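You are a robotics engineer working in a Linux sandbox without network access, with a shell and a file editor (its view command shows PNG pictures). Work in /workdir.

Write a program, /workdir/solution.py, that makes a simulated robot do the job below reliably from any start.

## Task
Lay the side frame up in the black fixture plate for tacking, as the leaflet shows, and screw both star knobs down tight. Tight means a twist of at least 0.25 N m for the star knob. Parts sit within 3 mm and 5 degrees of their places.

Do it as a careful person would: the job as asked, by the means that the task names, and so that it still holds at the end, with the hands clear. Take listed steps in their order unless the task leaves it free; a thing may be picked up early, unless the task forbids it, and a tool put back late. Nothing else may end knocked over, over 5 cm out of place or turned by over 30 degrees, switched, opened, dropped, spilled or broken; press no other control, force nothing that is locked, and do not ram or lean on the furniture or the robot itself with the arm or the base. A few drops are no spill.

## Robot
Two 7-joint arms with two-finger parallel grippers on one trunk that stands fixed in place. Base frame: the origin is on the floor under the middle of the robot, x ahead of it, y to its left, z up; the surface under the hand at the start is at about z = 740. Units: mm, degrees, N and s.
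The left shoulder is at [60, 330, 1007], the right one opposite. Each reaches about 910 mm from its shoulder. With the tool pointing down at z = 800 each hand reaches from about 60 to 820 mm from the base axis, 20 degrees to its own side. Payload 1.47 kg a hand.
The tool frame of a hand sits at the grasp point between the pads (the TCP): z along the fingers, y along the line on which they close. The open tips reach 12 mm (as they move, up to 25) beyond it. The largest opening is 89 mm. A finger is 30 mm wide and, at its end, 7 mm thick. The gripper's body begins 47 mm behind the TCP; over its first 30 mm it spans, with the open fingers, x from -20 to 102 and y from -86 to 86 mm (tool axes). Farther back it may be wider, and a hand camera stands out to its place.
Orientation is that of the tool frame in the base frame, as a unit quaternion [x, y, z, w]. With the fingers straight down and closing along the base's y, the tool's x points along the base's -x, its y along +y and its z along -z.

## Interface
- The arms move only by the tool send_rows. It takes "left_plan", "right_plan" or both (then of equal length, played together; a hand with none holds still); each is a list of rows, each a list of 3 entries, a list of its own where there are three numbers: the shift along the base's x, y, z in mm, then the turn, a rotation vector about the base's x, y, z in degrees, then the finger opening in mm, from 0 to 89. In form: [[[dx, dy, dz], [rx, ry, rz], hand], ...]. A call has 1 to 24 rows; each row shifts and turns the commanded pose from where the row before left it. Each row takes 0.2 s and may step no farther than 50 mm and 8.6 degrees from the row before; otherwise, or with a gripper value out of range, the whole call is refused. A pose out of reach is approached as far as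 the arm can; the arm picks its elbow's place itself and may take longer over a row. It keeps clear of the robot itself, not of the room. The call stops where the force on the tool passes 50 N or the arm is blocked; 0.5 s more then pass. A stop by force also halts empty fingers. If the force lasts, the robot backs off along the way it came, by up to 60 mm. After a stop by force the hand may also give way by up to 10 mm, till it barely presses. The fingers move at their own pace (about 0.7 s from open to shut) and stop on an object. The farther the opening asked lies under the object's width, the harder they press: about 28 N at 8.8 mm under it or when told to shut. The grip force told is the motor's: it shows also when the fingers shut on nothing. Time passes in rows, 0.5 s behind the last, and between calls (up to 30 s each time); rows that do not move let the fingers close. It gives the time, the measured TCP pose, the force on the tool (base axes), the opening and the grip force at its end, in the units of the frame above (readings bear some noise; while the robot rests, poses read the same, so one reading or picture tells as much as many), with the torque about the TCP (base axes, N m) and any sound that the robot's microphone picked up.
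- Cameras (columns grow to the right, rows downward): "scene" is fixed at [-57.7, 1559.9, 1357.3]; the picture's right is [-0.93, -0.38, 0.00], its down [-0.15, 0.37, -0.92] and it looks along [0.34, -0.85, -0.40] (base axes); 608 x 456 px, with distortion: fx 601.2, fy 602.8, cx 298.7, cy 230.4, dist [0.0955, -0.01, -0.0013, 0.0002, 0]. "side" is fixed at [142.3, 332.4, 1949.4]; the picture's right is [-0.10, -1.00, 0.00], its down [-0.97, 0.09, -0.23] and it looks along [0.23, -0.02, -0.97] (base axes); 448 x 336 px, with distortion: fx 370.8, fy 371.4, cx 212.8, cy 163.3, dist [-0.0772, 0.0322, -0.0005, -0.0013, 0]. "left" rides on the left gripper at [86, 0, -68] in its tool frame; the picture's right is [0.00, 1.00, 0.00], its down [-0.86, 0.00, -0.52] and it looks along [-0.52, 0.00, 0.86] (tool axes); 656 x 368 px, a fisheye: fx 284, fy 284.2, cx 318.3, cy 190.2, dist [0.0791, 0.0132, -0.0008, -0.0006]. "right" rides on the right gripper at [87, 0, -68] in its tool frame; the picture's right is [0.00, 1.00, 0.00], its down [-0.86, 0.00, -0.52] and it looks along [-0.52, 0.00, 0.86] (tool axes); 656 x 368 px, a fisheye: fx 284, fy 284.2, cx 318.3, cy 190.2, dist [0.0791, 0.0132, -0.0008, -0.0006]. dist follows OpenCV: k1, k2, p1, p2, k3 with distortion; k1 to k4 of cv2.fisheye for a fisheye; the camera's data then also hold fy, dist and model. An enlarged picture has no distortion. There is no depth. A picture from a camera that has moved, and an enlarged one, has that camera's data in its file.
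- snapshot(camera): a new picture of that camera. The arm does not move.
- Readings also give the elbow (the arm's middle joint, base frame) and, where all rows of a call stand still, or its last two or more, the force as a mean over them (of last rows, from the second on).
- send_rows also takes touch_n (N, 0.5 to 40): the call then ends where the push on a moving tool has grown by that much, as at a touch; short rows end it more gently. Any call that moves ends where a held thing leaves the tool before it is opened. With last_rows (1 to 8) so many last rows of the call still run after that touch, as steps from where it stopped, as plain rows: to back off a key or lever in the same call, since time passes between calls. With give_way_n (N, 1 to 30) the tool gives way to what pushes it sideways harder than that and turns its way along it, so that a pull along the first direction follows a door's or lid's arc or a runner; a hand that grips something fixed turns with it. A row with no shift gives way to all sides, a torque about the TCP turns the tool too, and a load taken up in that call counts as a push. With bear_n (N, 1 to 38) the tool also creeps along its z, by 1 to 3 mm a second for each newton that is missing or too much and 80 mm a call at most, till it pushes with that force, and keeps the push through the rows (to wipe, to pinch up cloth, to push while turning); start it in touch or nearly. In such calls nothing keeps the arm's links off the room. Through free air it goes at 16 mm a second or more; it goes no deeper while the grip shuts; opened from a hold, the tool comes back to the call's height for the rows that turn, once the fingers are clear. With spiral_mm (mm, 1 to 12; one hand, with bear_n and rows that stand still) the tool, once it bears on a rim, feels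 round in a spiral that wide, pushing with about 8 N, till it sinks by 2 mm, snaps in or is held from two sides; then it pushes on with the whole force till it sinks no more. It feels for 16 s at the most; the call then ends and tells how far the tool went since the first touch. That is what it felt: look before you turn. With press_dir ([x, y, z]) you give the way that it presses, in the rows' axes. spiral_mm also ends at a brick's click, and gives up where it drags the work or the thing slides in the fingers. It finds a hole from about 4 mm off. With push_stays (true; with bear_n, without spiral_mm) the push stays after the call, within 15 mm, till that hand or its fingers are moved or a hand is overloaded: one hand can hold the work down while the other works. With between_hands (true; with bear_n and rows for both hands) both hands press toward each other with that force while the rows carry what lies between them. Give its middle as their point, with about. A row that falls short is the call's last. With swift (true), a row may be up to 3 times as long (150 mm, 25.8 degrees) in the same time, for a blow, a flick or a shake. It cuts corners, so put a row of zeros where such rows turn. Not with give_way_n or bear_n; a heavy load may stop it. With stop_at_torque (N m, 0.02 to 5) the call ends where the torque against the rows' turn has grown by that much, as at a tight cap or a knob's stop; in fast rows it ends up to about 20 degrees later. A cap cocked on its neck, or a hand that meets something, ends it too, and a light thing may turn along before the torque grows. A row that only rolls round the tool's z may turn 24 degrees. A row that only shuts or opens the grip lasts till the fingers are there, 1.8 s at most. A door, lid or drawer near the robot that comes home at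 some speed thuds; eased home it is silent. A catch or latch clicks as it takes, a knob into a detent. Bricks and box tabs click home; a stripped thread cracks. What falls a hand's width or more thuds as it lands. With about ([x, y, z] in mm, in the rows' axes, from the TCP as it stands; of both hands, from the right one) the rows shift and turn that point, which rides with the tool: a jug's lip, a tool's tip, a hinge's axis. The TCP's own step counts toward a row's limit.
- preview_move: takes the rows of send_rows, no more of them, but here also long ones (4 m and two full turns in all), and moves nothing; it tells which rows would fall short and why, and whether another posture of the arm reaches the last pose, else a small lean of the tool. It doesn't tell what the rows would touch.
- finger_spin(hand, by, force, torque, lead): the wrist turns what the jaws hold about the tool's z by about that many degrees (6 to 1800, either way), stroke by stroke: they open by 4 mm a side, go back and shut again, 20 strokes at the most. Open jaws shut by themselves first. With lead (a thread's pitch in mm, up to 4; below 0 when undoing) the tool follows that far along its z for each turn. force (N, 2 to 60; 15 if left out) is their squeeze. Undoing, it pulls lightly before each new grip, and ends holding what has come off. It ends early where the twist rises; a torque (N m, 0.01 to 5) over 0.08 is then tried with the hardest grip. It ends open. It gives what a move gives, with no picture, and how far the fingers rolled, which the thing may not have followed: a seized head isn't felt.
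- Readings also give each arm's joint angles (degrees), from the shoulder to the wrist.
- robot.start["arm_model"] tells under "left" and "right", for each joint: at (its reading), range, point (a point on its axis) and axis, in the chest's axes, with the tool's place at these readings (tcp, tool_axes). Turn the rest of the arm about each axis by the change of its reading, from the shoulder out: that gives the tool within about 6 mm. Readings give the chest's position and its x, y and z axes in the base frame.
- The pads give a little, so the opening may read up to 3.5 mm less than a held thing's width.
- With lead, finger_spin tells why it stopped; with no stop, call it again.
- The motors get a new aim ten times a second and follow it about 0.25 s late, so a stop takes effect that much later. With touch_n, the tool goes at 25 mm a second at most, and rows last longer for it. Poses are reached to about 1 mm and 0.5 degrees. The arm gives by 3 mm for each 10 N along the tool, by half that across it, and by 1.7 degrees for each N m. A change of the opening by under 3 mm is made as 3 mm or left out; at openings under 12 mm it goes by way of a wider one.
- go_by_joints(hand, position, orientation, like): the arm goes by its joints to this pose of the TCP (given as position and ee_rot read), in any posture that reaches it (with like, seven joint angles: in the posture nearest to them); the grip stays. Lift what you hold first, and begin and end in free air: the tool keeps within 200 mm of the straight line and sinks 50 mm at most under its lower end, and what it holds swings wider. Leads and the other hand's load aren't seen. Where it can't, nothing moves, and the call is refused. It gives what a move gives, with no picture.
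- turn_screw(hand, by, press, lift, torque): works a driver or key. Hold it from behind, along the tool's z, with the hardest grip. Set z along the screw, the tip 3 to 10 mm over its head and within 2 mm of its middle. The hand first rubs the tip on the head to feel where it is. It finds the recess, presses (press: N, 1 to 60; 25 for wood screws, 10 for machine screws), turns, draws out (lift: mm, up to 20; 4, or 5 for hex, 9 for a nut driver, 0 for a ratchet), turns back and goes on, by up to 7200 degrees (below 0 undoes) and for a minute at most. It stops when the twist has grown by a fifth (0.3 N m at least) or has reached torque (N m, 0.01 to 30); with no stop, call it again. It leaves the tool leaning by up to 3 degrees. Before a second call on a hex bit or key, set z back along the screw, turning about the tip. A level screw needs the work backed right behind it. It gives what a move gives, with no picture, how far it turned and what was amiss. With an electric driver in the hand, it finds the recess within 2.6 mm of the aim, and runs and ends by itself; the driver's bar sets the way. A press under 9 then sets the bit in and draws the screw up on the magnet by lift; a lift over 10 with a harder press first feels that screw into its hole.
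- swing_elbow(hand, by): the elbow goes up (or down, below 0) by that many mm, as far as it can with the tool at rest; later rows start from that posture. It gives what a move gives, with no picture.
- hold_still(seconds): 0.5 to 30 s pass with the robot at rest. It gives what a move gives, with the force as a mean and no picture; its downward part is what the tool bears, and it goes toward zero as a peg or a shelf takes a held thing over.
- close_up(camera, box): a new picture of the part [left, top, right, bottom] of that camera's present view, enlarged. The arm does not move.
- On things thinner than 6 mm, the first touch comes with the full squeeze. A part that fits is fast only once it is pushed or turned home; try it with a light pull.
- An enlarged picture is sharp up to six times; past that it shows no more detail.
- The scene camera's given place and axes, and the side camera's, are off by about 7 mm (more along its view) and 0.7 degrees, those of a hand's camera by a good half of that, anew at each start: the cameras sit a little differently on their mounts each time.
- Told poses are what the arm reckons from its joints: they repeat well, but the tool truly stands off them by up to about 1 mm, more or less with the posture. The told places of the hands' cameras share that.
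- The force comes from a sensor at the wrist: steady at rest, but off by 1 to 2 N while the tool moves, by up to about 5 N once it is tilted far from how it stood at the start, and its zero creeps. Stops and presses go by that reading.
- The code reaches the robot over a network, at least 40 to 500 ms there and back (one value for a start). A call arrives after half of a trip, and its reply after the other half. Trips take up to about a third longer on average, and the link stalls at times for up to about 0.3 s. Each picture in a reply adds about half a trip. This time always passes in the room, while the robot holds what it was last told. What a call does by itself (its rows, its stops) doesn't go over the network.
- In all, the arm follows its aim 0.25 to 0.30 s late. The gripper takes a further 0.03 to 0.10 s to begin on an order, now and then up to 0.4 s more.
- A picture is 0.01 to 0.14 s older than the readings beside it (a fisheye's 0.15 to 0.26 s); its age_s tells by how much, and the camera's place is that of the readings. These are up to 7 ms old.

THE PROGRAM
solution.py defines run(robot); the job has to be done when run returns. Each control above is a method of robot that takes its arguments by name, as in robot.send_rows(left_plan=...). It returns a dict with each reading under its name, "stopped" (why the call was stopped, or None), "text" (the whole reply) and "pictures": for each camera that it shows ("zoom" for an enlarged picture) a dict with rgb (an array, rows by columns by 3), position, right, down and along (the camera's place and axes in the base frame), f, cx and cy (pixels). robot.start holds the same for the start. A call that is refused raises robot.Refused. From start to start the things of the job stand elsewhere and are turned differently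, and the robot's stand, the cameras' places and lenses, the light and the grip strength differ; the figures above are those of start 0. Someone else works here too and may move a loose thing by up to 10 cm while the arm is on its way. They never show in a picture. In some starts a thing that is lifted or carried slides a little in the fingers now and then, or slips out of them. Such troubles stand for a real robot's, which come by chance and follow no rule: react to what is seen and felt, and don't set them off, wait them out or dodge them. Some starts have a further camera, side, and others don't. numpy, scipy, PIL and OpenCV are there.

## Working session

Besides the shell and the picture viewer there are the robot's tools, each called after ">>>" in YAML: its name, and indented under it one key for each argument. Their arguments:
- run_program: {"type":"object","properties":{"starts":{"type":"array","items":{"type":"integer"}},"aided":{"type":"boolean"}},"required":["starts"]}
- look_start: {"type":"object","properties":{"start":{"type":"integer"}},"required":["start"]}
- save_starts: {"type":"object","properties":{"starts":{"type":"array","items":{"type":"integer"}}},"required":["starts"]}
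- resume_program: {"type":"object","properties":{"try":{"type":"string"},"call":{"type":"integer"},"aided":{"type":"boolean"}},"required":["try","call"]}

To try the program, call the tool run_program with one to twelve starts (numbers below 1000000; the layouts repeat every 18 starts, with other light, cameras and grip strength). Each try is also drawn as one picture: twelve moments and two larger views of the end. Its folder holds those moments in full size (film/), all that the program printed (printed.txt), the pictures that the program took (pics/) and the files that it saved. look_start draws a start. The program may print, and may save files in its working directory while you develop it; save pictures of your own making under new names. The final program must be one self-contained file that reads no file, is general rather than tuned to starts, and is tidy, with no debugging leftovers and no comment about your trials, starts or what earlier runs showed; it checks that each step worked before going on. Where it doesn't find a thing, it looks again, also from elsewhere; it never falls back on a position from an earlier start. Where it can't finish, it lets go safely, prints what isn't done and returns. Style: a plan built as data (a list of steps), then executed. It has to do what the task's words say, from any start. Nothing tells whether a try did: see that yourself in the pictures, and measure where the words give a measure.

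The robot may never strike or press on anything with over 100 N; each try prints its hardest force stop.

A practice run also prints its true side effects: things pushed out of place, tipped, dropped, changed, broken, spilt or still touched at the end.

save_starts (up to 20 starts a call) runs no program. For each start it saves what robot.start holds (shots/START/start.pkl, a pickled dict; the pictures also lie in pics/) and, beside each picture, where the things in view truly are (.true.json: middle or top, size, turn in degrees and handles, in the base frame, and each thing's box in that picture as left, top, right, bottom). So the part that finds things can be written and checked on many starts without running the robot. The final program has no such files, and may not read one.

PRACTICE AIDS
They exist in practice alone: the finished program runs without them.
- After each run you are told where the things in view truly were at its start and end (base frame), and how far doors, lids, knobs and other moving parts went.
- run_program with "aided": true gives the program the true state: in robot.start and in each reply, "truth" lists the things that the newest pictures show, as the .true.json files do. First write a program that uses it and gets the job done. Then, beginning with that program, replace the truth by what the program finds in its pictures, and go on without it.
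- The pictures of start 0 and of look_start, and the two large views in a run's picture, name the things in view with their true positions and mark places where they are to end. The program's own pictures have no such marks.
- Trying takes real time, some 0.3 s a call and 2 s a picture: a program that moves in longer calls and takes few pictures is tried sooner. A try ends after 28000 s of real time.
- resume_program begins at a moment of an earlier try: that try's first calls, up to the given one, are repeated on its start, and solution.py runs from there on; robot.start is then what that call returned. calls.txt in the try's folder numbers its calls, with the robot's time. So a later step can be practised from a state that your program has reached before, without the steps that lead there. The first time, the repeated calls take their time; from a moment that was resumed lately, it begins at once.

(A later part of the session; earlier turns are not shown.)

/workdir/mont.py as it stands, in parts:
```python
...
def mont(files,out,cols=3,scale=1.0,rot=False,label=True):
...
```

```bash
cd /workdir; ls; ls src runs; cat src/a_geom.py src/d_kin.py
```

```text
m0.py
m1.py
m2.py
m3.py
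m4.py
mont.py
pics
runs
shots
solution.py
src
start0
tmp
tr.py
x1.py
x2.py
x3.py
x4.py
x5.py
xlib.py
runs:
002_start0
003_start0
004_start0
005_start0
006_start0
007_start0
008_start0
008_start1
008_start2
008_start3
008_start4
008_start5
008_start6
008_start7
008_start8

src:
a_geom.py
d_kin.py
"""Lays the side frame up in the fixture plate and screws both star knobs down.

The hand cameras survey the bench and are calibrated on the plate. Each part is
then looked at closely, gripped, measured in the fingers over its place, felt
home and checked. The left hand places everything; what it cannot take straight
from above is first set down within its reach. Units: mm, degrees, N.
"""
from dataclasses import dataclass, field
from itertools import product

import cv2
import numpy as np
from scipy import ndimage
from scipy.optimize import least_squares
from scipy.spatial.transform import Rotation

BENCH = 740.0
PLATE_TOP = BENCH + 25.0


class Trouble(Exception):
    """A step did not work; it may be tried again."""


# ---------------------------------------------------------------- geometry

def frame(x=0.0, y=0.0, z=0.0, yaw=0.0, pitch=0.0, roll=0.0):
    """A 4 x 4 pose: turned about x, then y, then z, then shifted."""
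    pose = np.eye(4)
    if yaw or pitch or roll:
        pose[:3, :3] = Rotation.from_euler("ZYX", [yaw, pitch, roll], degrees=True).as_matrix()
    pose[:3, 3] = x, y, z
    return pose


def nudge(six):
    """The pose given by a shift and a rotation vector."""
    pose = np.eye(4)
    pose[:3, :3] = Rotation.from_rotvec(six[3:], degrees=True).as_matrix()
    pose[:3, 3] = six[:3]
    return pose


def turn_of(matrix):
    return Rotation.from_matrix(matrix[:3, :3]).as_rotvec(degrees=True)


def apply(pose, points):
    return np.asarray(points, float) @ pose[:3, :3].T + pose[:3, 3]


def raised(pose, height):
    return frame(z=height) @ pose


def heading(pose):
    """The turn about the vertical, read from the pose's y axis."""
    return np.degrees(np.arctan2(-pose[0, 1], pose[1, 1]))


def lean(pose):
    """The angle between the pose's z axis and the vertical, up or down."""
    return np.degrees(np.arccos(min(1.0, abs(pose[2, 2]))))


def wrap(angle, period=360.0):
    return (angle + period / 2) % period - period / 2


def apart(a, b):
    """The level distance between two poses."""
    return np.linalg.norm(a[:2, 3] - b[:2, 3])


inverse = np.linalg.inv
DOWN = frame(pitch=180)


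def pointing_down(x, y, z, yaw, tilt=0.0):
    """A tool pose; a positive tilt lifts the camera and turns its view downward."""
    return frame(x, y, z, yaw) @ DOWN @ frame(pitch=tilt)


# ---------------------------------------------------------------- arms

class Chain:
    """An arm's kinematics, solved with the elbow straight up."""

    def __init__(self, start, side):
        model = start["arm_model"][side]
        chest = frame(*start["chest position"])
        self.at = np.array(model["at"])
        self.points = apply(chest, model["point"])
        self.axes = np.array(model["axis"]) / np.linalg.norm(model["axis"], axis=1)[:, None]
        self.limits = np.array(model["range"]) + [[10, -10], [5, -5], [10, -10], [33, -9],
                                                  [60, -60], [105, -50], [17, -17]]
        self.tool = frame(*apply(chest, model["tcp"]))
        self.tool[:3, :3] = Rotation.from_matrix(np.transpose(model["tool_axes"])).as_matrix()
        self.shoulder = self.points[0]
        self.sense = 1 if side == "left" else -1

    def forward(self, joints):
        """The tool's pose and the Jacobian (mm and radians)."""
        turns = Rotation.from_rotvec(self.axes * (joints - self.at)[:, None], degrees=True).as_matrix()
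        rot, shift, axes, points = np.eye(3), np.zeros(3), [], []
        for turn, axis, point in zip(turns, self.axes, self.points):
            axes.append(rot @ axis)
            points.append(rot @ point + shift)
            rot = rot @ turn
            shift = points[-1] - rot @ point
        pose = frame(*(rot @ self.tool[:3, 3] + shift))
        pose[:3, :3] = rot @ self.tool[:3, :3]
        return pose, np.c_[np.cross(axes, pose[:3, 3] - points), axes].T

    def polar(self, pose):
        """Bearing and distance from the shoulder."""
        x, y = pose[:2, 3] - self.shoulder[:2]
        return np.degrees(np.arctan2(y, x)), np.hypot(x, y)

    def around(self, bearing, distance):
        return self.shoulder[:2] + distance * frame(yaw=bearing)[:2, 0]

    def roll_for(self, pose):
        """About the last joint's angle at this pose."""
        return wrap(self.sense * (heading(pose) - self.polar(pose)[0]) - 180)

    def solve(self, pose):
        """Joint angles that reach the pose well within their ranges, or None."""
        if np.linalg.norm(apply(pose, [0, 0, -247]) - self.shoulder) > 725:
            return None
        joints = np.array([-self.sense * self.polar(pose)[0], 0, 0, 110, 0, 60, self.roll_for(pose)])
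        free = [0, 1, 3, 4, 5, 6]
        scale = np.array([1, 1, 1, 300, 300, 300.0])
        for _ in range(25):
            now, jacobian = self.forward(joints)
            error = np.r_[pose[:3, 3] - now[:3, 3], np.radians(turn_of(pose @ inverse(now)))] * scale
            if np.linalg.norm(error) < 0.5:
                within = (joints >= self.limits[:, 0]) & (joints <= self.limits[:, 1])
                return joints if within.all() else None
            jacobian = jacobian[:, free] * scale[:, None]
            step = np.degrees(np.linalg.solve(jacobian.T @ jacobian + 50 * np.eye(6), jacobian.T @ error))
            joints[free] += step * min(1, 25 / max(np.abs(step).max(), 1e-9))
        return None

    def arc(self, start, goal, roll, pull=0.0):
        """Poses round the shoulder from start to goal, turning the way the last joint allows."""
        (bearing0, distance0), (bearing1, distance1) = self.polar(start), self.polar(goal)
        expected = bearing1 - bearing0 + self.sense * (self.roll_for(goal) - roll)
        yaw = expected + wrap(heading(goal) - heading(start) - expected)
        rest = turn_of(inverse(frame(yaw=yaw) @ start) @ goal)
        length = np.hypot(np.radians(bearing1 - bearing0) * max(distance0, distance1),
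                          abs(distance1 - distance0) + np.pi * pull)
        length = np.hypot(length, goal[2, 3] - start[2, 3])
        count = int(max(length / 48, np.hypot(yaw, np.linalg.norm(rest)) / 8.2)) + 1
        poses = []
        for t in np.linspace(0, 1, count + 1)[1:]:
            pose = frame(yaw=yaw * t) @ start @ nudge(np.r_[0, 0, 0, rest * t])
            pose[:2, 3] = self.around(bearing0 + (bearing1 - bearing0) * t,
                                      distance0 + (distance1 - distance0) * t - pull * np.sin(np.pi * t))
            pose[2, 3] = start[2, 3] + (goal[2, 3] - start[2, 3]) * t
            poses.append(pose)
        return poses
```

```bash
cd /workdir; cat m0.py; cat x5.py; cat mont.py tr.py
```

```text
import pickle,numpy as np,cv2
from scipy.spatial.transform import Rotation as Rot
from scipy.optimize import least_squares
from scipy import ndimage as ndi
class Pic:
    def __init__(s,p,corr=np.zeros(6)):
        s.rgb=p['rgb']; s.img=cv2.GaussianBlur(np.sqrt(p['rgb'].astype(np.float32)+4)*16,(0,0),0.8)
        s.R0=Rot.from_matrix(np.array([p['right'],p['down'],p['along']]).T).as_matrix(); s.p0=np.array(p['position'],float)
        s.f=p['f']; s.c=np.array([p['cx'],p['cy']]); s.set(corr)
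    def set(s,c):
        s.R=s.R0@Rot.from_rotvec(c[3:],degrees=True).as_matrix(); s.p=s.p0+s.R0@c[:3]; return s
    def proj(s,P):
        q=(np.asarray(P,float)-s.p)@s.R
        return q[...,:2]/q[...,2:]*s.f+s.c
    def ray(s,uv):
        uv=np.asarray(uv,float); d=np.concatenate([(uv-s.c)/s.f,np.ones(uv.shape[:-1]+(1,))],-1)@s.R.T
        return d
    def on(s,uv,z):
        d=s.ray(uv); return s.p+d*((z-s.p[2])/d[...,2:])
    def ortho(s,x0,x1,y0,y1,z,res=1):
        X,Y=np.meshgrid(np.arange(x0,x1,res),np.arange(y0,y1,res),indexing='ij')
        uv=s.proj(np.stack([X,Y,X*0+z],-1)).astype(np.float32)
        return cv2.remap(s.rgb,uv[...,0],uv[...,1],cv2.INTER_LINEAR)
def rz(a): return Rot.from_euler('z',a,degrees=True).as_matrix()
def seg(a,b,n):
    a=np.array(a,float);b=np.array(b,float); t=(np.arange(n)+.5)/n
    return np.c_[a+t[:,None]*(b-a),np.tile((b-a)/np.linalg.norm(b-a),(n,1))]
def circ(c,r,n=24):
    a=np.arange(n)*2*np.pi/n
    return np.c_[c[0]+r*np.cos(a),c[1]+r*np.sin(a),a*0+c[2],-np.sin(a),np.cos(a),a*0]
def poly(pts,z,n=12):
    return np.vstack([seg([*pts[i],z],[*pts[(i+1)%len(pts)],z],n) for i in range(len(pts))])
def rect(cx,cy,a,b,z,n=12): return poly([(cx-a,cy-b),(cx+a,cy-b),(cx+a,cy+b),(cx-a,cy+b)],z,n)
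def place(E,x,y,z,yaw):
    R=rz(yaw); return np.c_[E[:,:3]@R.T+[x,y,z],E[:,3:]@R.T]
def search(pic,E,reach):
    uv=pic.proj(E[:,:3]); t=pic.proj(E[:,:3]+.1*E[:,3:])-uv; t/=np.linalg.norm(t,axis=1)[:,None]; n=np.c_[t[:,1],-t[:,0]]
    s=np.arange(-reach-1,reach+1.01,.5)
    prof=0
    for k in(-1.5,0,1.5):
        q=(uv[:,None]+s[None,:,None]*n[:,None]+k*t[:,None]).astype(np.float32)
        prof=prof+cv2.remap(pic.img,q[...,0],q[...,1],cv2.INTER_LINEAR,borderMode=cv2.BORDER_REPLICATE)/3
    g=np.linalg.norm(prof[:,2:]-prof[:,:-2],axis=2); s=s[1:-1]
    i=np.argmax((g*np.exp(-.5*(s/reach)**2))[:,1:-1],1)+1; r=np.arange(len(i))
    a,b,c=g[r,i-1],g[r,i],g[r,i+1]
    ok=(b>=a)&(b>=c)&(b>4)&(uv>2).all(1)&(uv<653).all(1)
    off=s[i]+.25*(a-c)/np.minimum(a-2*b+c,-1e-6)*ok
    return uv+off[:,None]*n,n,ok
def fit(pics,fn,x0,reaches=(12,6,3,2),fs=.5,prior=None):
    x=np.array(x0,float)
    for reach in reaches:
        M=[search(p,fn(x,i),reach) for i,p in enumerate(pics)]
        def res(x,split=False):
            o=[]
            for i,(p,(q,n,ok)) in enumerate(zip(pics,M)):
                E=fn(x,i); o.append(((p.proj(E[:,:3])-q)*n).sum(1)[ok])
            if split: return o
            if prior: o.append(prior(x))
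            return np.concatenate(o)
        x=least_squares(res,x,loss='cauchy',f_scale=max(fs,reach/4),max_nfev=20).x
    return x,[round(float(np.median(abs(r))),2) for r in res(x,True)]
def draw(pic,E,scale=1):
    im=cv2.resize(pic.rgb[:,:,::-1],None,fx=scale,fy=scale,interpolation=cv2.INTER_CUBIC)
    for u in pic.proj(E[:,:3]):
        if abs(u).max()<5000: cv2.circle(im,tuple(int(round(v)) for v in ((u+.5)*scale-.5)*8),8,(255,0,255),-1,cv2.LINE_AA,3)
    return im
import pickle
def run(robot):
    S=robot.start; last=dict(S); log=[]
    ch={s:Chain(S,s) for s in('left','right')}
    def pose(s):
        p=frame(*last[s+'_position']); p[:3,:3]=Rotation.from_quat(last[s+'_ee_rot']).as_matrix(); return p
    def go(s,goal,op=89):
        p=pose(s); rows=[]
        for q in ch[s].arc(p,goal,last[s+'_joint angles'][6]):
            rows.append([list(q[:3,3]-p[:3,3]),list(turn_of(q@inverse(p))),op]); p=q
        for i in range(0,len(rows),24):
            r=robot.send_rows(**{s+'_plan':rows[i:i+24]}); last.update(r)
            if r['stopped']: print(r['stopped'])
        print(s,np.round(goal[:3,3]),np.round(pose(s)[:3,3]-goal[:3,3],1),last[s+'_joint angles'],np.round(ch[s].solve(goal)) if ch[s].solve(goal) is not None else None,last['t'])
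    def cam(s,x,y,z,twist=180,tilt=31):
        b=ch[s].polar(frame(x,y))[0]
        T=pointing_down(0,0,0,b+twist,tilt); T[:3,3]=np.array([x,y,z])-T[:3,:3]@[86,0,-68]
        go(s,T)
        log.append((s,pose(s),robot.close_up(camera=s,box=[144,0,512,368])['pictures']['zoom']))
    def reset(s):
        p=pose(s); r=robot.go_by_joints(hand=s,position=list(p[:3,3]),orientation=list(Rotation.from_matrix(p[:3,:3]).as_quat()),like=list(ch[s].solve(p))); last.update(r); print('reset',r[s+'_joint angles'],r['t'],r['stopped'])
    go('left',pointing_down(330,620,1080,130))
    cam('right',500,-330,1160,240); cam('right',520,-40,1160,180); cam('right',420,60,1130,120,20)
    go('right',pointing_down(250,-600,1100,-230))
    cam('left',500,680,1160,120)
    cam('left',560,400,1160,180); reset('left')
    cam('left',400,280,1130,270,20)
    cam('left',450,80,1130,150,20)
    cam('left',440,200,1130,60,20)
    for l in log: l[2]['rgb']=cv2.imencode('.png',l[2]['rgb'])[1]
    pickle.dump(log,open('log.pkl','wb'))
import sys,cv2,numpy as np
def mont(files,out,cols=3,scale=1.0,rot=False,label=True):
    ims=[]
    for f in files:
        im=cv2.imread(f) if isinstance(f,str) else f
        if im is None: im=np.zeros((100,100,3),np.uint8)
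        if rot: im=cv2.rotate(im,cv2.ROTATE_180)
        if scale!=1: im=cv2.resize(im,None,fx=scale,fy=scale,interpolation=cv2.INTER_AREA if scale<1 else cv2.INTER_CUBIC)
        im=im.copy()
        if label and isinstance(f,str): cv2.putText(im,f[-28:],(3,14),0,0.45,(0,255,255),1)
        ims.append(im)
    h=max(i.shape[0] for i in ims);w=max(i.shape[1] for i in ims)
    rows=(len(ims)+cols-1)//cols
    M=np.zeros((rows*h,cols*w,3),np.uint8)
    for k,i in enumerate(ims): M[k//cols*h:k//cols*h+i.shape[0],k%cols*w:k%cols*w+i.shape[1]]=i
    cv2.imwrite(out,M)
if __name__=='__main__':
    mont(sys.argv[4:],sys.argv[1],int(sys.argv[2]),float(sys.argv[3]))
import json,glob,pickle,collections
def truth(s):
    T={}
    for f in glob.glob(f'shots/{s}/pics/*.true.json'):
        for t in json.load(open(f))['things']:
            T[(t['name'],tuple(t['centre']))]=t
    return list(T.values())
if __name__=='__main__':
  by=collections.defaultdict(list)
  for s in range(18):
    st=pickle.load(open(f'shots/{s}/start.pkl','rb'))
    T=truth(s)
    print(s,len(T),st['left_position'],st['right_position'],st['chest position'],st['left_joint angles'],list(st['pictures']))
    for t in T: by[t['name']].append((s,t['centre'],t['yaw'],t['size'],t['tilt']))
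  for n,v in by.items():
    import numpy as np
    c=np.array([x[1] for x in v])
    print(n,len(v),c.min(0),c.max(0),set(tuple(x[3]) for x in v),set(x[4] for x in v))
    print('  ',[(x[0],int(x[1][0]),int(x[1][1]),int(x[2])) for x in v])
  print(st.keys()); print(st['pictures']['left'].keys())
```

```bash
cd /workdir; cat > tmp/v8.py <<'E'
import sys,pickle,cv2,numpy as np
sys.path.insert(0,'.')
from mont import mont
s=int(sys.argv[1])
L=pickle.load(open(f'runs/008_start{s}/log.pkl','rb'))
ims=[cv2.imdecode(l[2]['rgb'],1)[:,:,::-1] for l in L]
mont(ims,'tmp/a.png',4,0.6)
print(L[0][2].keys())
E
python3 tmp/v8.py 0; cat xlib.py | head -120
```

```text
dict_keys(['position', 'right', 'down', 'along', 'f', 'cx', 'cy', 'age_s', 'rgb'])
import numpy as np, cv2, pickle
from scipy.spatial.transform import Rotation as Rot
DOWN=np.diag([-1.,1.,-1.])
def rz(a): return Rot.from_euler('z',a,degrees=True).as_matrix()
def ry(a): return Rot.from_euler('y',a,degrees=True).as_matrix()
def rx(a): return Rot.from_euler('x',a,degrees=True).as_matrix()
class X:
    def __init__(s,robot):
        s.r=robot; s.last=robot.start; s.log=[]; s.op={'left':89,'right':89}
        s.yaw={'left':0,'right':0}
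    def pose(s,h): return np.array(s.last[h+'_position']),Rot.from_quat(s.last[h+'_ee_rot']).as_matrix()
    def rows(s,h,rows,**k):
        for i in range(0,len(rows),24):
            s.last=s.r.send_rows(**{h+'_plan':rows[i:i+24]},**k)
            if s.last['stopped']: print('STOP',s.last['stopped']); break
        return s.last
    def go(s,h,p,yaw=None,tilt=0,op=None,step=40,**k):
        p0,R0=s.pose(h)
        if yaw is None: yaw=s.yaw[h]
        if op is not None: s.op[h]=op
        dy=yaw-s.yaw[h]; s.yaw[h]=yaw
        R1=rz(yaw)@DOWN@ry(tilt)
        rem=Rot.from_matrix((rz(dy)@R0).T@R1).as_rotvec()
        n=int(max(1,np.ceil(np.linalg.norm(np.array(p)-p0)/step),np.ceil((abs(dy)+np.degrees(np.linalg.norm(rem)))/8)))
        Rs=[rz(dy*i/n)@R0@Rot.from_rotvec(rem*i/n).as_matrix() for i in range(n+1)]
        rows=[[list((np.array(p)-p0)/n),list(Rot.from_matrix(Rs[i+1]@Rs[i].T).as_rotvec(degrees=True)),s.op[h]] for i in range(n)]
        if not k: rows.append([[0,0,0],[0,0,0],s.op[h]])
        r=s.rows(h,rows,**k)
        p2,R2=s.pose(h)
        print(h,'go',np.round(p,1),yaw,tilt,'err',np.round(p2-p,1),np.round(Rot.from_matrix(R2@R1.T).as_rotvec(degrees=True),2),r[h+'_joint angles'],r[h+'_wrist_force'],r[h+'_opening'])
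        return r
    def snap(s,cam,box=None,tag=''):
        r=s.r.snapshot(camera=cam) if box is None else s.r.close_up(camera=cam,box=[int(b) for b in box])
        pic=list(r['pictures'].values())[0]
        s.log.append(dict(tag=tag,cam=cam,pic=pic,read={k:v for k,v in r.items() if k!='pictures'}))
        if cam+'_position' in r: s.last=r
        return pic
    def zoom(s,h,P,half=55,tag=''):
        p,R=s.pose(h)
        q=R.T@(np.array(P)-p)-np.array([86,0,-68.])
        c=np.array([q[1],q@[-.856,0,-.517],q@[-.517,0,.856]])
        th=np.arctan2(np.hypot(c[0],c[1]),c[2]); td=th*(1+.079*th**2+.013*th**4)
        uv=284*td*c[:2]/max(1e-9,np.hypot(c[0],c[1]))+[318,190]
        u=np.clip(uv[0],half,656-half);v=np.clip(uv[1],half,368-half)
        return s.snap(h,[u-half,v-half,u+half,v+half],tag)
    def aim(s,h,P,dist,yaw,tilt=0,**k):
        R=rz(yaw)@DOWN@ry(tilt)
        cam=np.array(P)-dist*R@np.array([-.517,0,.856])
        return s.go(h,cam-R@np.array([86,0,-68.]),yaw,tilt,**k)
    def save(s): pickle.dump(s.log,open('log.pkl','wb'))
```

View /workdir/tmp/a.png

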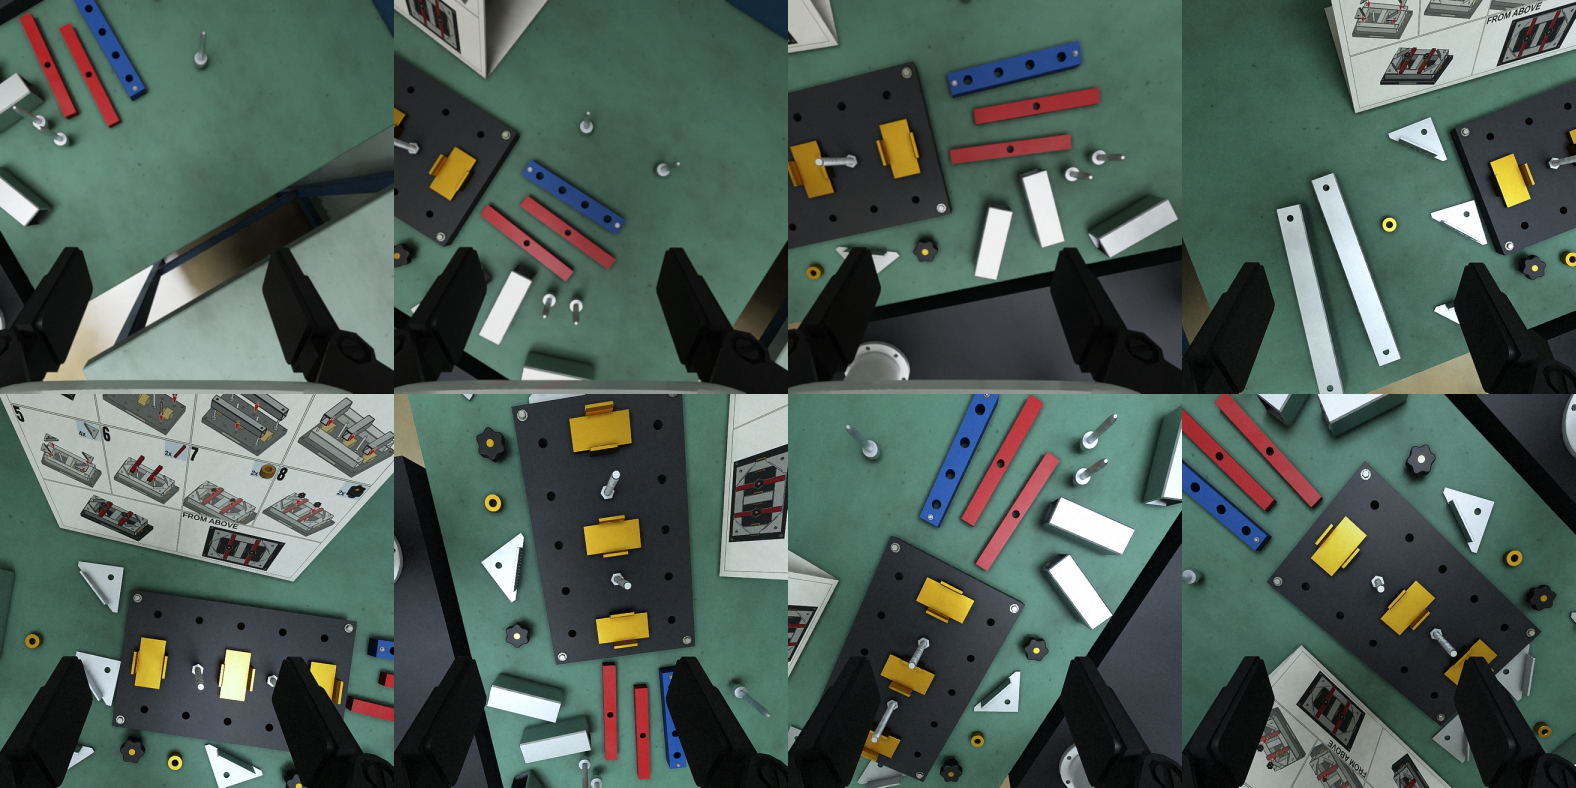

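View /workdir/start0/pics/000_scene.png

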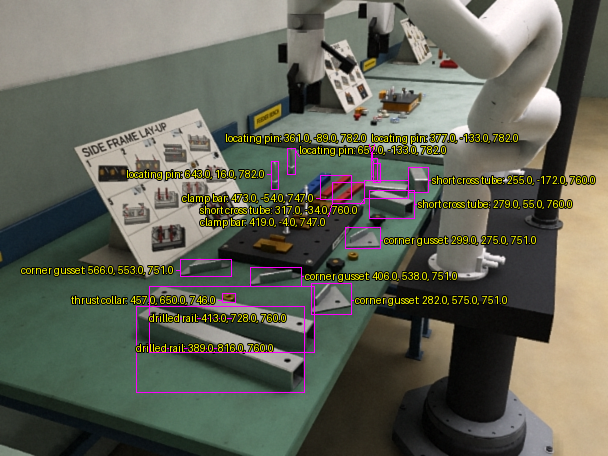

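```bash
cd /workdir; cat > tmp/v9.py <<'E'
import sys,pickle,cv2,numpy as np
sys.path.insert(0,'.')
from mont import mont
ims=[]
for k in map(int,sys.argv[1].split(',')):
  for s in range(1,9):
    L=pickle.load(open(f'runs/008_start{s}/log.pkl','rb'))
    ims.append(cv2.imdecode(L[k][2]['rgb'],1)[:,:,::-1])
mont(ims,'tmp/a.png',4,0.6)
E
python3 tmp/v9.py 1,3
```

```text
(no output)
```

View /workdir/tmp/a.png

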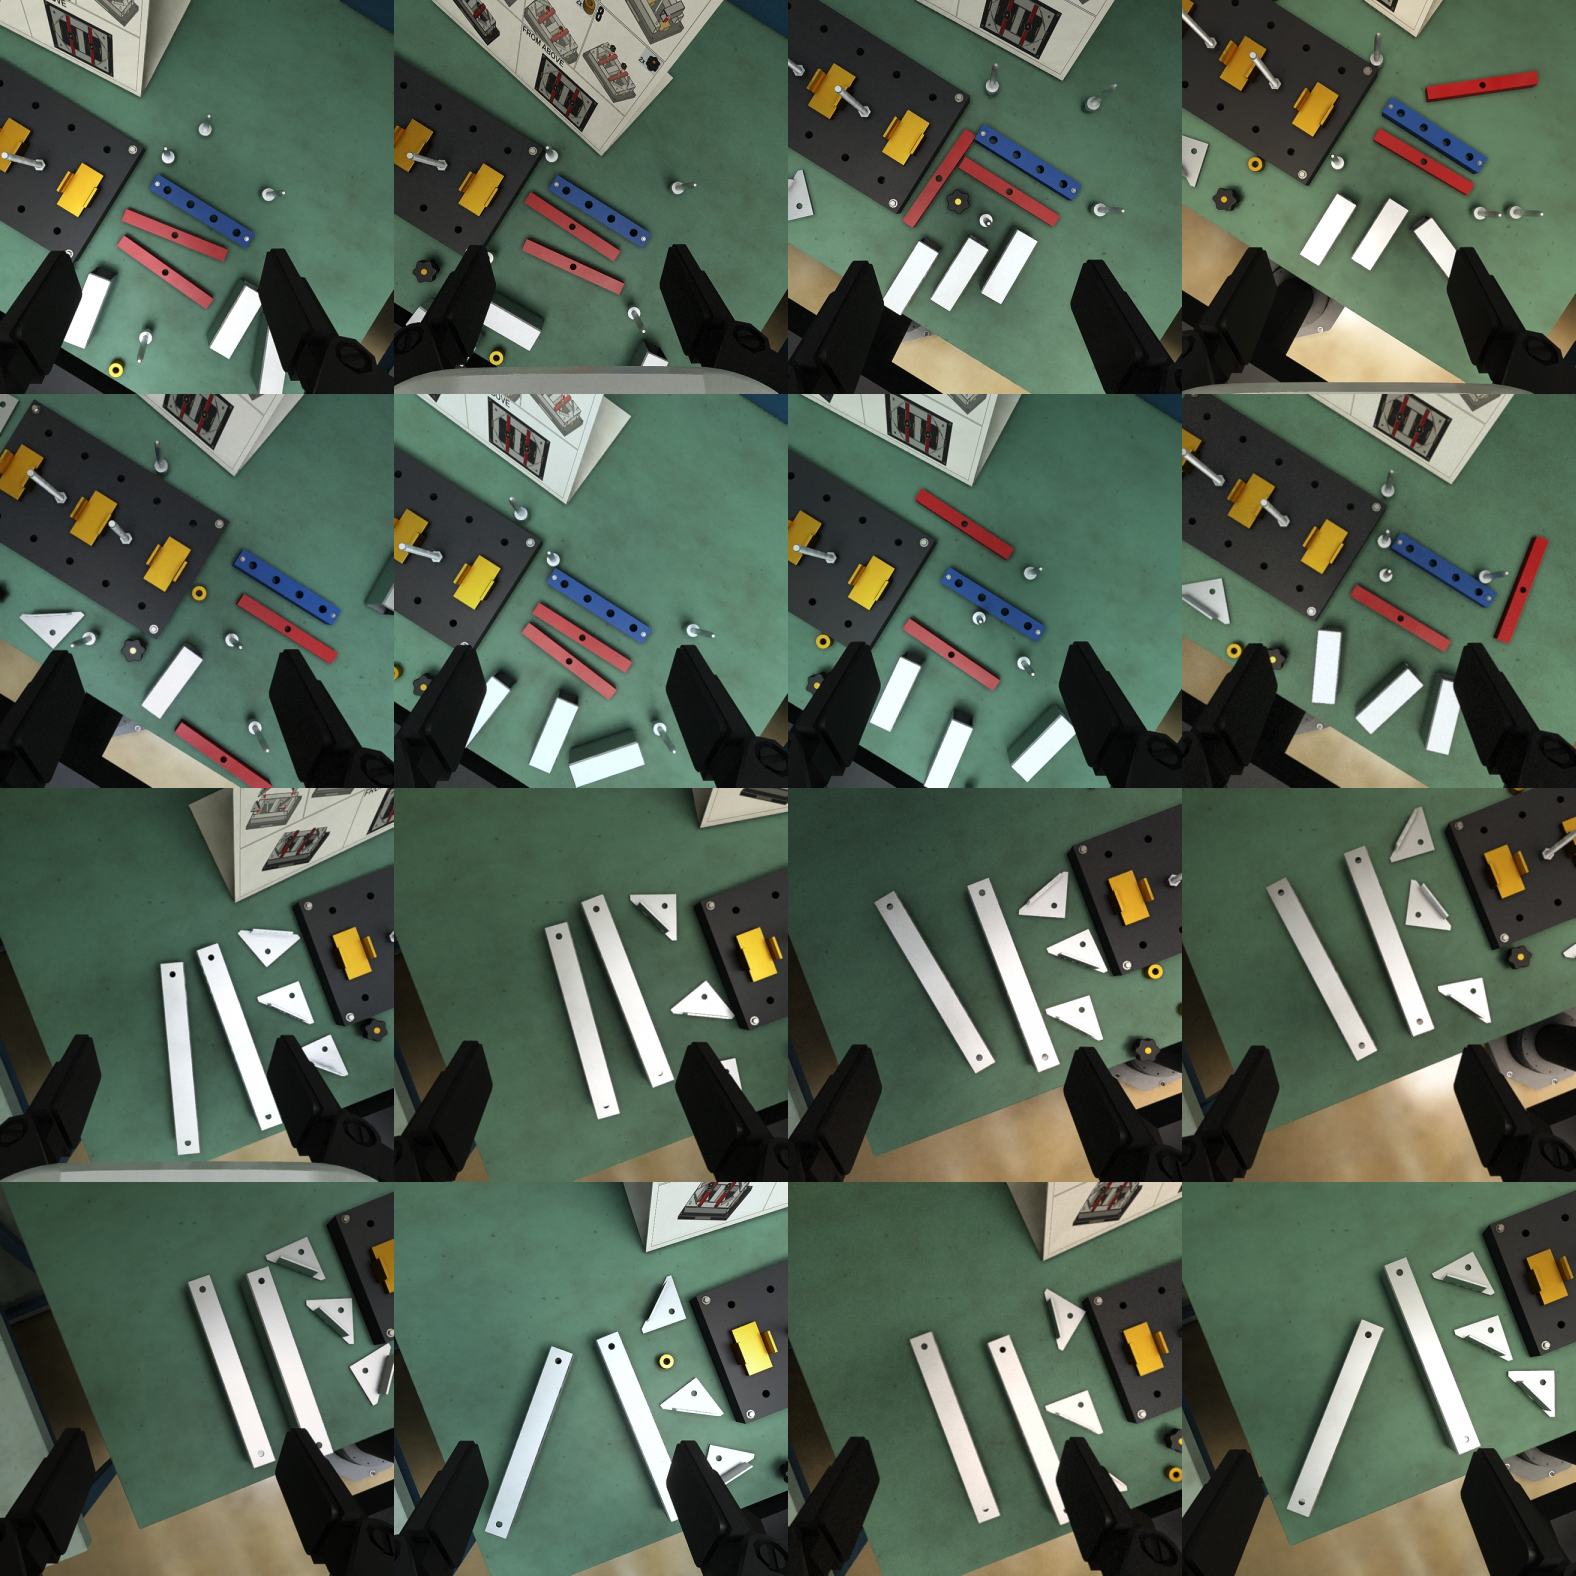

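```bash
cd /workdir; cat x3.py | head -90; echo ------; cat m2.py | head -60
```

```text
PL=np.array([454.9,300.5,764.2])
def tip(op): return np.interp(op,[0,20,40,60,75,89],[24.5,25.2,24,21,17,12])
def info(r,h='left'): print('   ',r['stopped'],r[h+'_position'],r[h+'_wrist_force'],r[h+'_moment'],r[h+'_opening'],r[h+'_grasp_force'],r['t'])
def extra(r): print('   >>',[l for l in r['text'].split('\n') if not l.startswith(('left_','right_','chest','t:'))])
def run(robot):
    x=X(robot); h='left'
    x.go('right',[300,-450,1050],-60)
    def settle(p):
        for i in range(4):
            e=np.array(p)-x.pose(h)[0]
            if np.hypot(*e[:2])<.35: break
            x.rows(h,[[list(e),[0,0,0],x.op[h]]])
    def pick(p,yaw,w,op,tilt=0,up=920):
        x.go(h,[p[0],p[1],up],yaw,tilt,op=op); x.go(h,p,yaw,tilt,step=25); settle(p)
        x.op[h]=max(0,w-12); info(x.rows(h,[[[0,0,0],[0,0,0],x.op[h]]]))
        off=x.pose(h)[0]-p
        x.go(h,[p[0],p[1],up],yaw,tilt,step=25); info(robot.hold_still(seconds=.5))
        x.snap(h,[174,60,474,360],'held')
        return off
    def put(p,yaw,depth,op,tilt=0,up=920,spiral=4,release=True,zoom=True):
        p=np.array(p,float)
        x.go(h,[p[0],p[1],up],yaw,tilt); x.go(h,p+[0,0,depth+4],yaw,tilt,step=25); settle(p+[0,0,depth+4])
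        x.snap(h,[174,60,474,360],'hover')
        n=min(24,int((depth+7)/1.5)); r=x.rows(h,[[[0,0,-(depth+7)/n],[0,0,0],x.op[h]]]*n,touch_n=6); info(r)
        print('   left to go',x.pose(h)[0]-p)
        if x.pose(h)[0][2]-p[2]>3 and spiral:
            r=x.rows(h,[[[0,0,0],[0,0,0],x.op[h]]]*4,bear_n=10,spiral_mm=spiral,press_dir=[0,0,-1]); info(r); extra(r)
            print('   left to go',x.pose(h)[0]-p)
        if release:
            x.op[h]=op; info(x.rows(h,[[[0,0,0],[0,0,0],op]]))
            q=x.pose(h)[0]; x.go(h,[q[0],q[1],up],yaw,tilt,step=25)
    print(robot.preview_move(left_plan=[[[400,-400,-250],[0,0,0],89],[[0,0,0],[0,0,-120],89]])['text'])
    for (px,py),(sx,sy),t,tz in zip([(361,-89),(377,-133),(643,16),(652,-133)],[(-1,1),(1,1),(-1,-1),(1,-1)],[0,0,0,-22],[42,55,42,42]):
        z=tz+25; yaw=10 if t==0 else -20
        o=pick(np.array([px,py,740+z]),yaw,10,30,t,950)
        put(PL+[80*sx+o[0]*0,140*sy,z-18],90 if t==0 else 30,18,26,t,950)
    for (px,py,a),sx in zip([(413,728.6,-1.3),(389,816,-8)],[1,-1]):
        pick(np.array([px,py,780]),180+a,40,60)
        put(PL+[80*sx,0,48],90,58,54)
    for (px,py,a),k in zip([(279,55,-24),(317,-34,5),(255,-172,-69)],[1,0,-1]):
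        d=22*rz(a)[:,0]
        pick(np.array([px,py,782])+d,180+a,40,60)
        put(PL+[22,140*k,50],180,40,50)
    for (px,py,a),(sx,sy) in zip([(282,575,131),(406,538,-94.5),(566,553,-90),(299,275,116)],[(1,1),(1,-1),(-1,1),(-1,-1)]):
        a+=180; c=np.array([px,py,740+5+25])+rz(a+45)@[60.2-56.57,0,0]
        y0=(a+45+90)%180+100 if 0 else (a+135-90)%180+90
        b=np.degrees(np.arctan2(-sy,-sx)); y1=(y0-(a+45)+b)%360
        pick(c,y0,4,22)
        put(PL+[100*sx,160*sy,48+30]+rz(b)@[60.2,0,0],y1,15,18)
    for (px,py,a),s in zip([(419,-4,-95),(473,-54,-93)],[1,-1]):
        pick(np.array([px,py,767]),180+a,22,40,up=930)
        put(PL+[0,62*s,48+27],180,36,34,up=930)
    for (px,py),s in zip([(457.5,651),(286.1,376.8)],[1,-1]):
        pick(np.array([px,py,767]),180,25,42,up=930)
        put(PL+[0,62*s,62+27],180,22,36,up=930)
    x.save()
    pick(np.array([302,451,740+8+24]),180,36,54,up=930)
    put(PL+[0,62,84+32],180,0,50,up=930,spiral=0,release=False)
    for i in range(3):
        r=robot.finger_spin(hand=h,by=1800,force=20,torque=.4,lead=1.5); x.last=r; info(r); extra(r)
        x.snap(h,[174,60,474,360],'spun')
    x.op[h]=60; q=x.pose(h)[0]; x.go(h,q+[0,0,100],180)
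    x.snap(h,[144,0,512,368],'end')
    x.save()
------
from m0 import *
from mont import mont
np.set_printoptions(precision=2,suppress=True,linewidth=150)
L=pickle.load(open('runs/004_start0/log.pkl','rb'))
pics=[Pic(l['pic']) for l in L[:10]]
def plate(a=115,b=190,r=6.5,px=80,py=70):
    return np.vstack([rect(0,0,a,b,0,30)]+[circ([sx*px,k*py,0],r,16) for sx in(-1,1) for k in range(-2,3)])
def fn(x,i):
    pics[i].set(x[4:10])
    return place(plate(*x[10:]),*x[:4])
O=rect(0,0,115,190,0,30)
def fn0(x,i):
    pics[i].set(x[4:10]); return place(O,*x[:4])
x,r=fit(pics,fn0,[453,300,766,0.2,0,0,0,0,0,0],(20,12,6),prior=lambda x:x[4:10]*.1); print(x,r)
x,r=fit(pics,fn,x,(5,3,2)); print(x,r)
x2,r=fit(pics,fn,np.r_[x,115,190,6.5,80,70],(3,2)); print(x2,r)
corr=x[4:10]; pose=x[:4]
for p in pics: p.set(corr)
for i,p in enumerate(pics):
    y,r=fit([p],lambda y,i:place(plate(*x2[10:]),*y),pose,(3,2)); print(i,y-pose,r)
pickle.dump((corr,pose),open('tmp/cal0.pkl','wb'))
# seats, studs
def seat(y,i): return place(np.vstack([rect(0,k*140,y[0],y[1],y[2],10) for k in(-1,0,1)]),*pose)
y,r=fit(pics,seat,[40,20.5,8],(4,2,2)); print('seat',y,r)
def wall(y,i): return place(np.vstack([rect(0,k*140+s*(y[1]+y[3])/2,y[0],(y[3]-y[1])/2,y[2],5) for k in(-1,0,1) for s in(-1,1)]),*pose)
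y2,r=fit(pics,wall,[18,24,22,27.5],(4,2,2)); print('wall',y2,r)
def stud(y,i): return place(np.vstack([circ([0,s*y[0],y[1]],y[2]) for s in(-1,1)]),*pose)
for h in (85,90,95):
    y3,r=fit(pics,stud,[62,h,5],(8,4,2,2)); print('stud',y3,r)
mont([draw(pics[i],np.vstack([place(plate(),*pose),seat(y,0),wall(y2,0),stud(y3,0)]),1.3) for i in(2,6)],'tmp/a.png',2)
```

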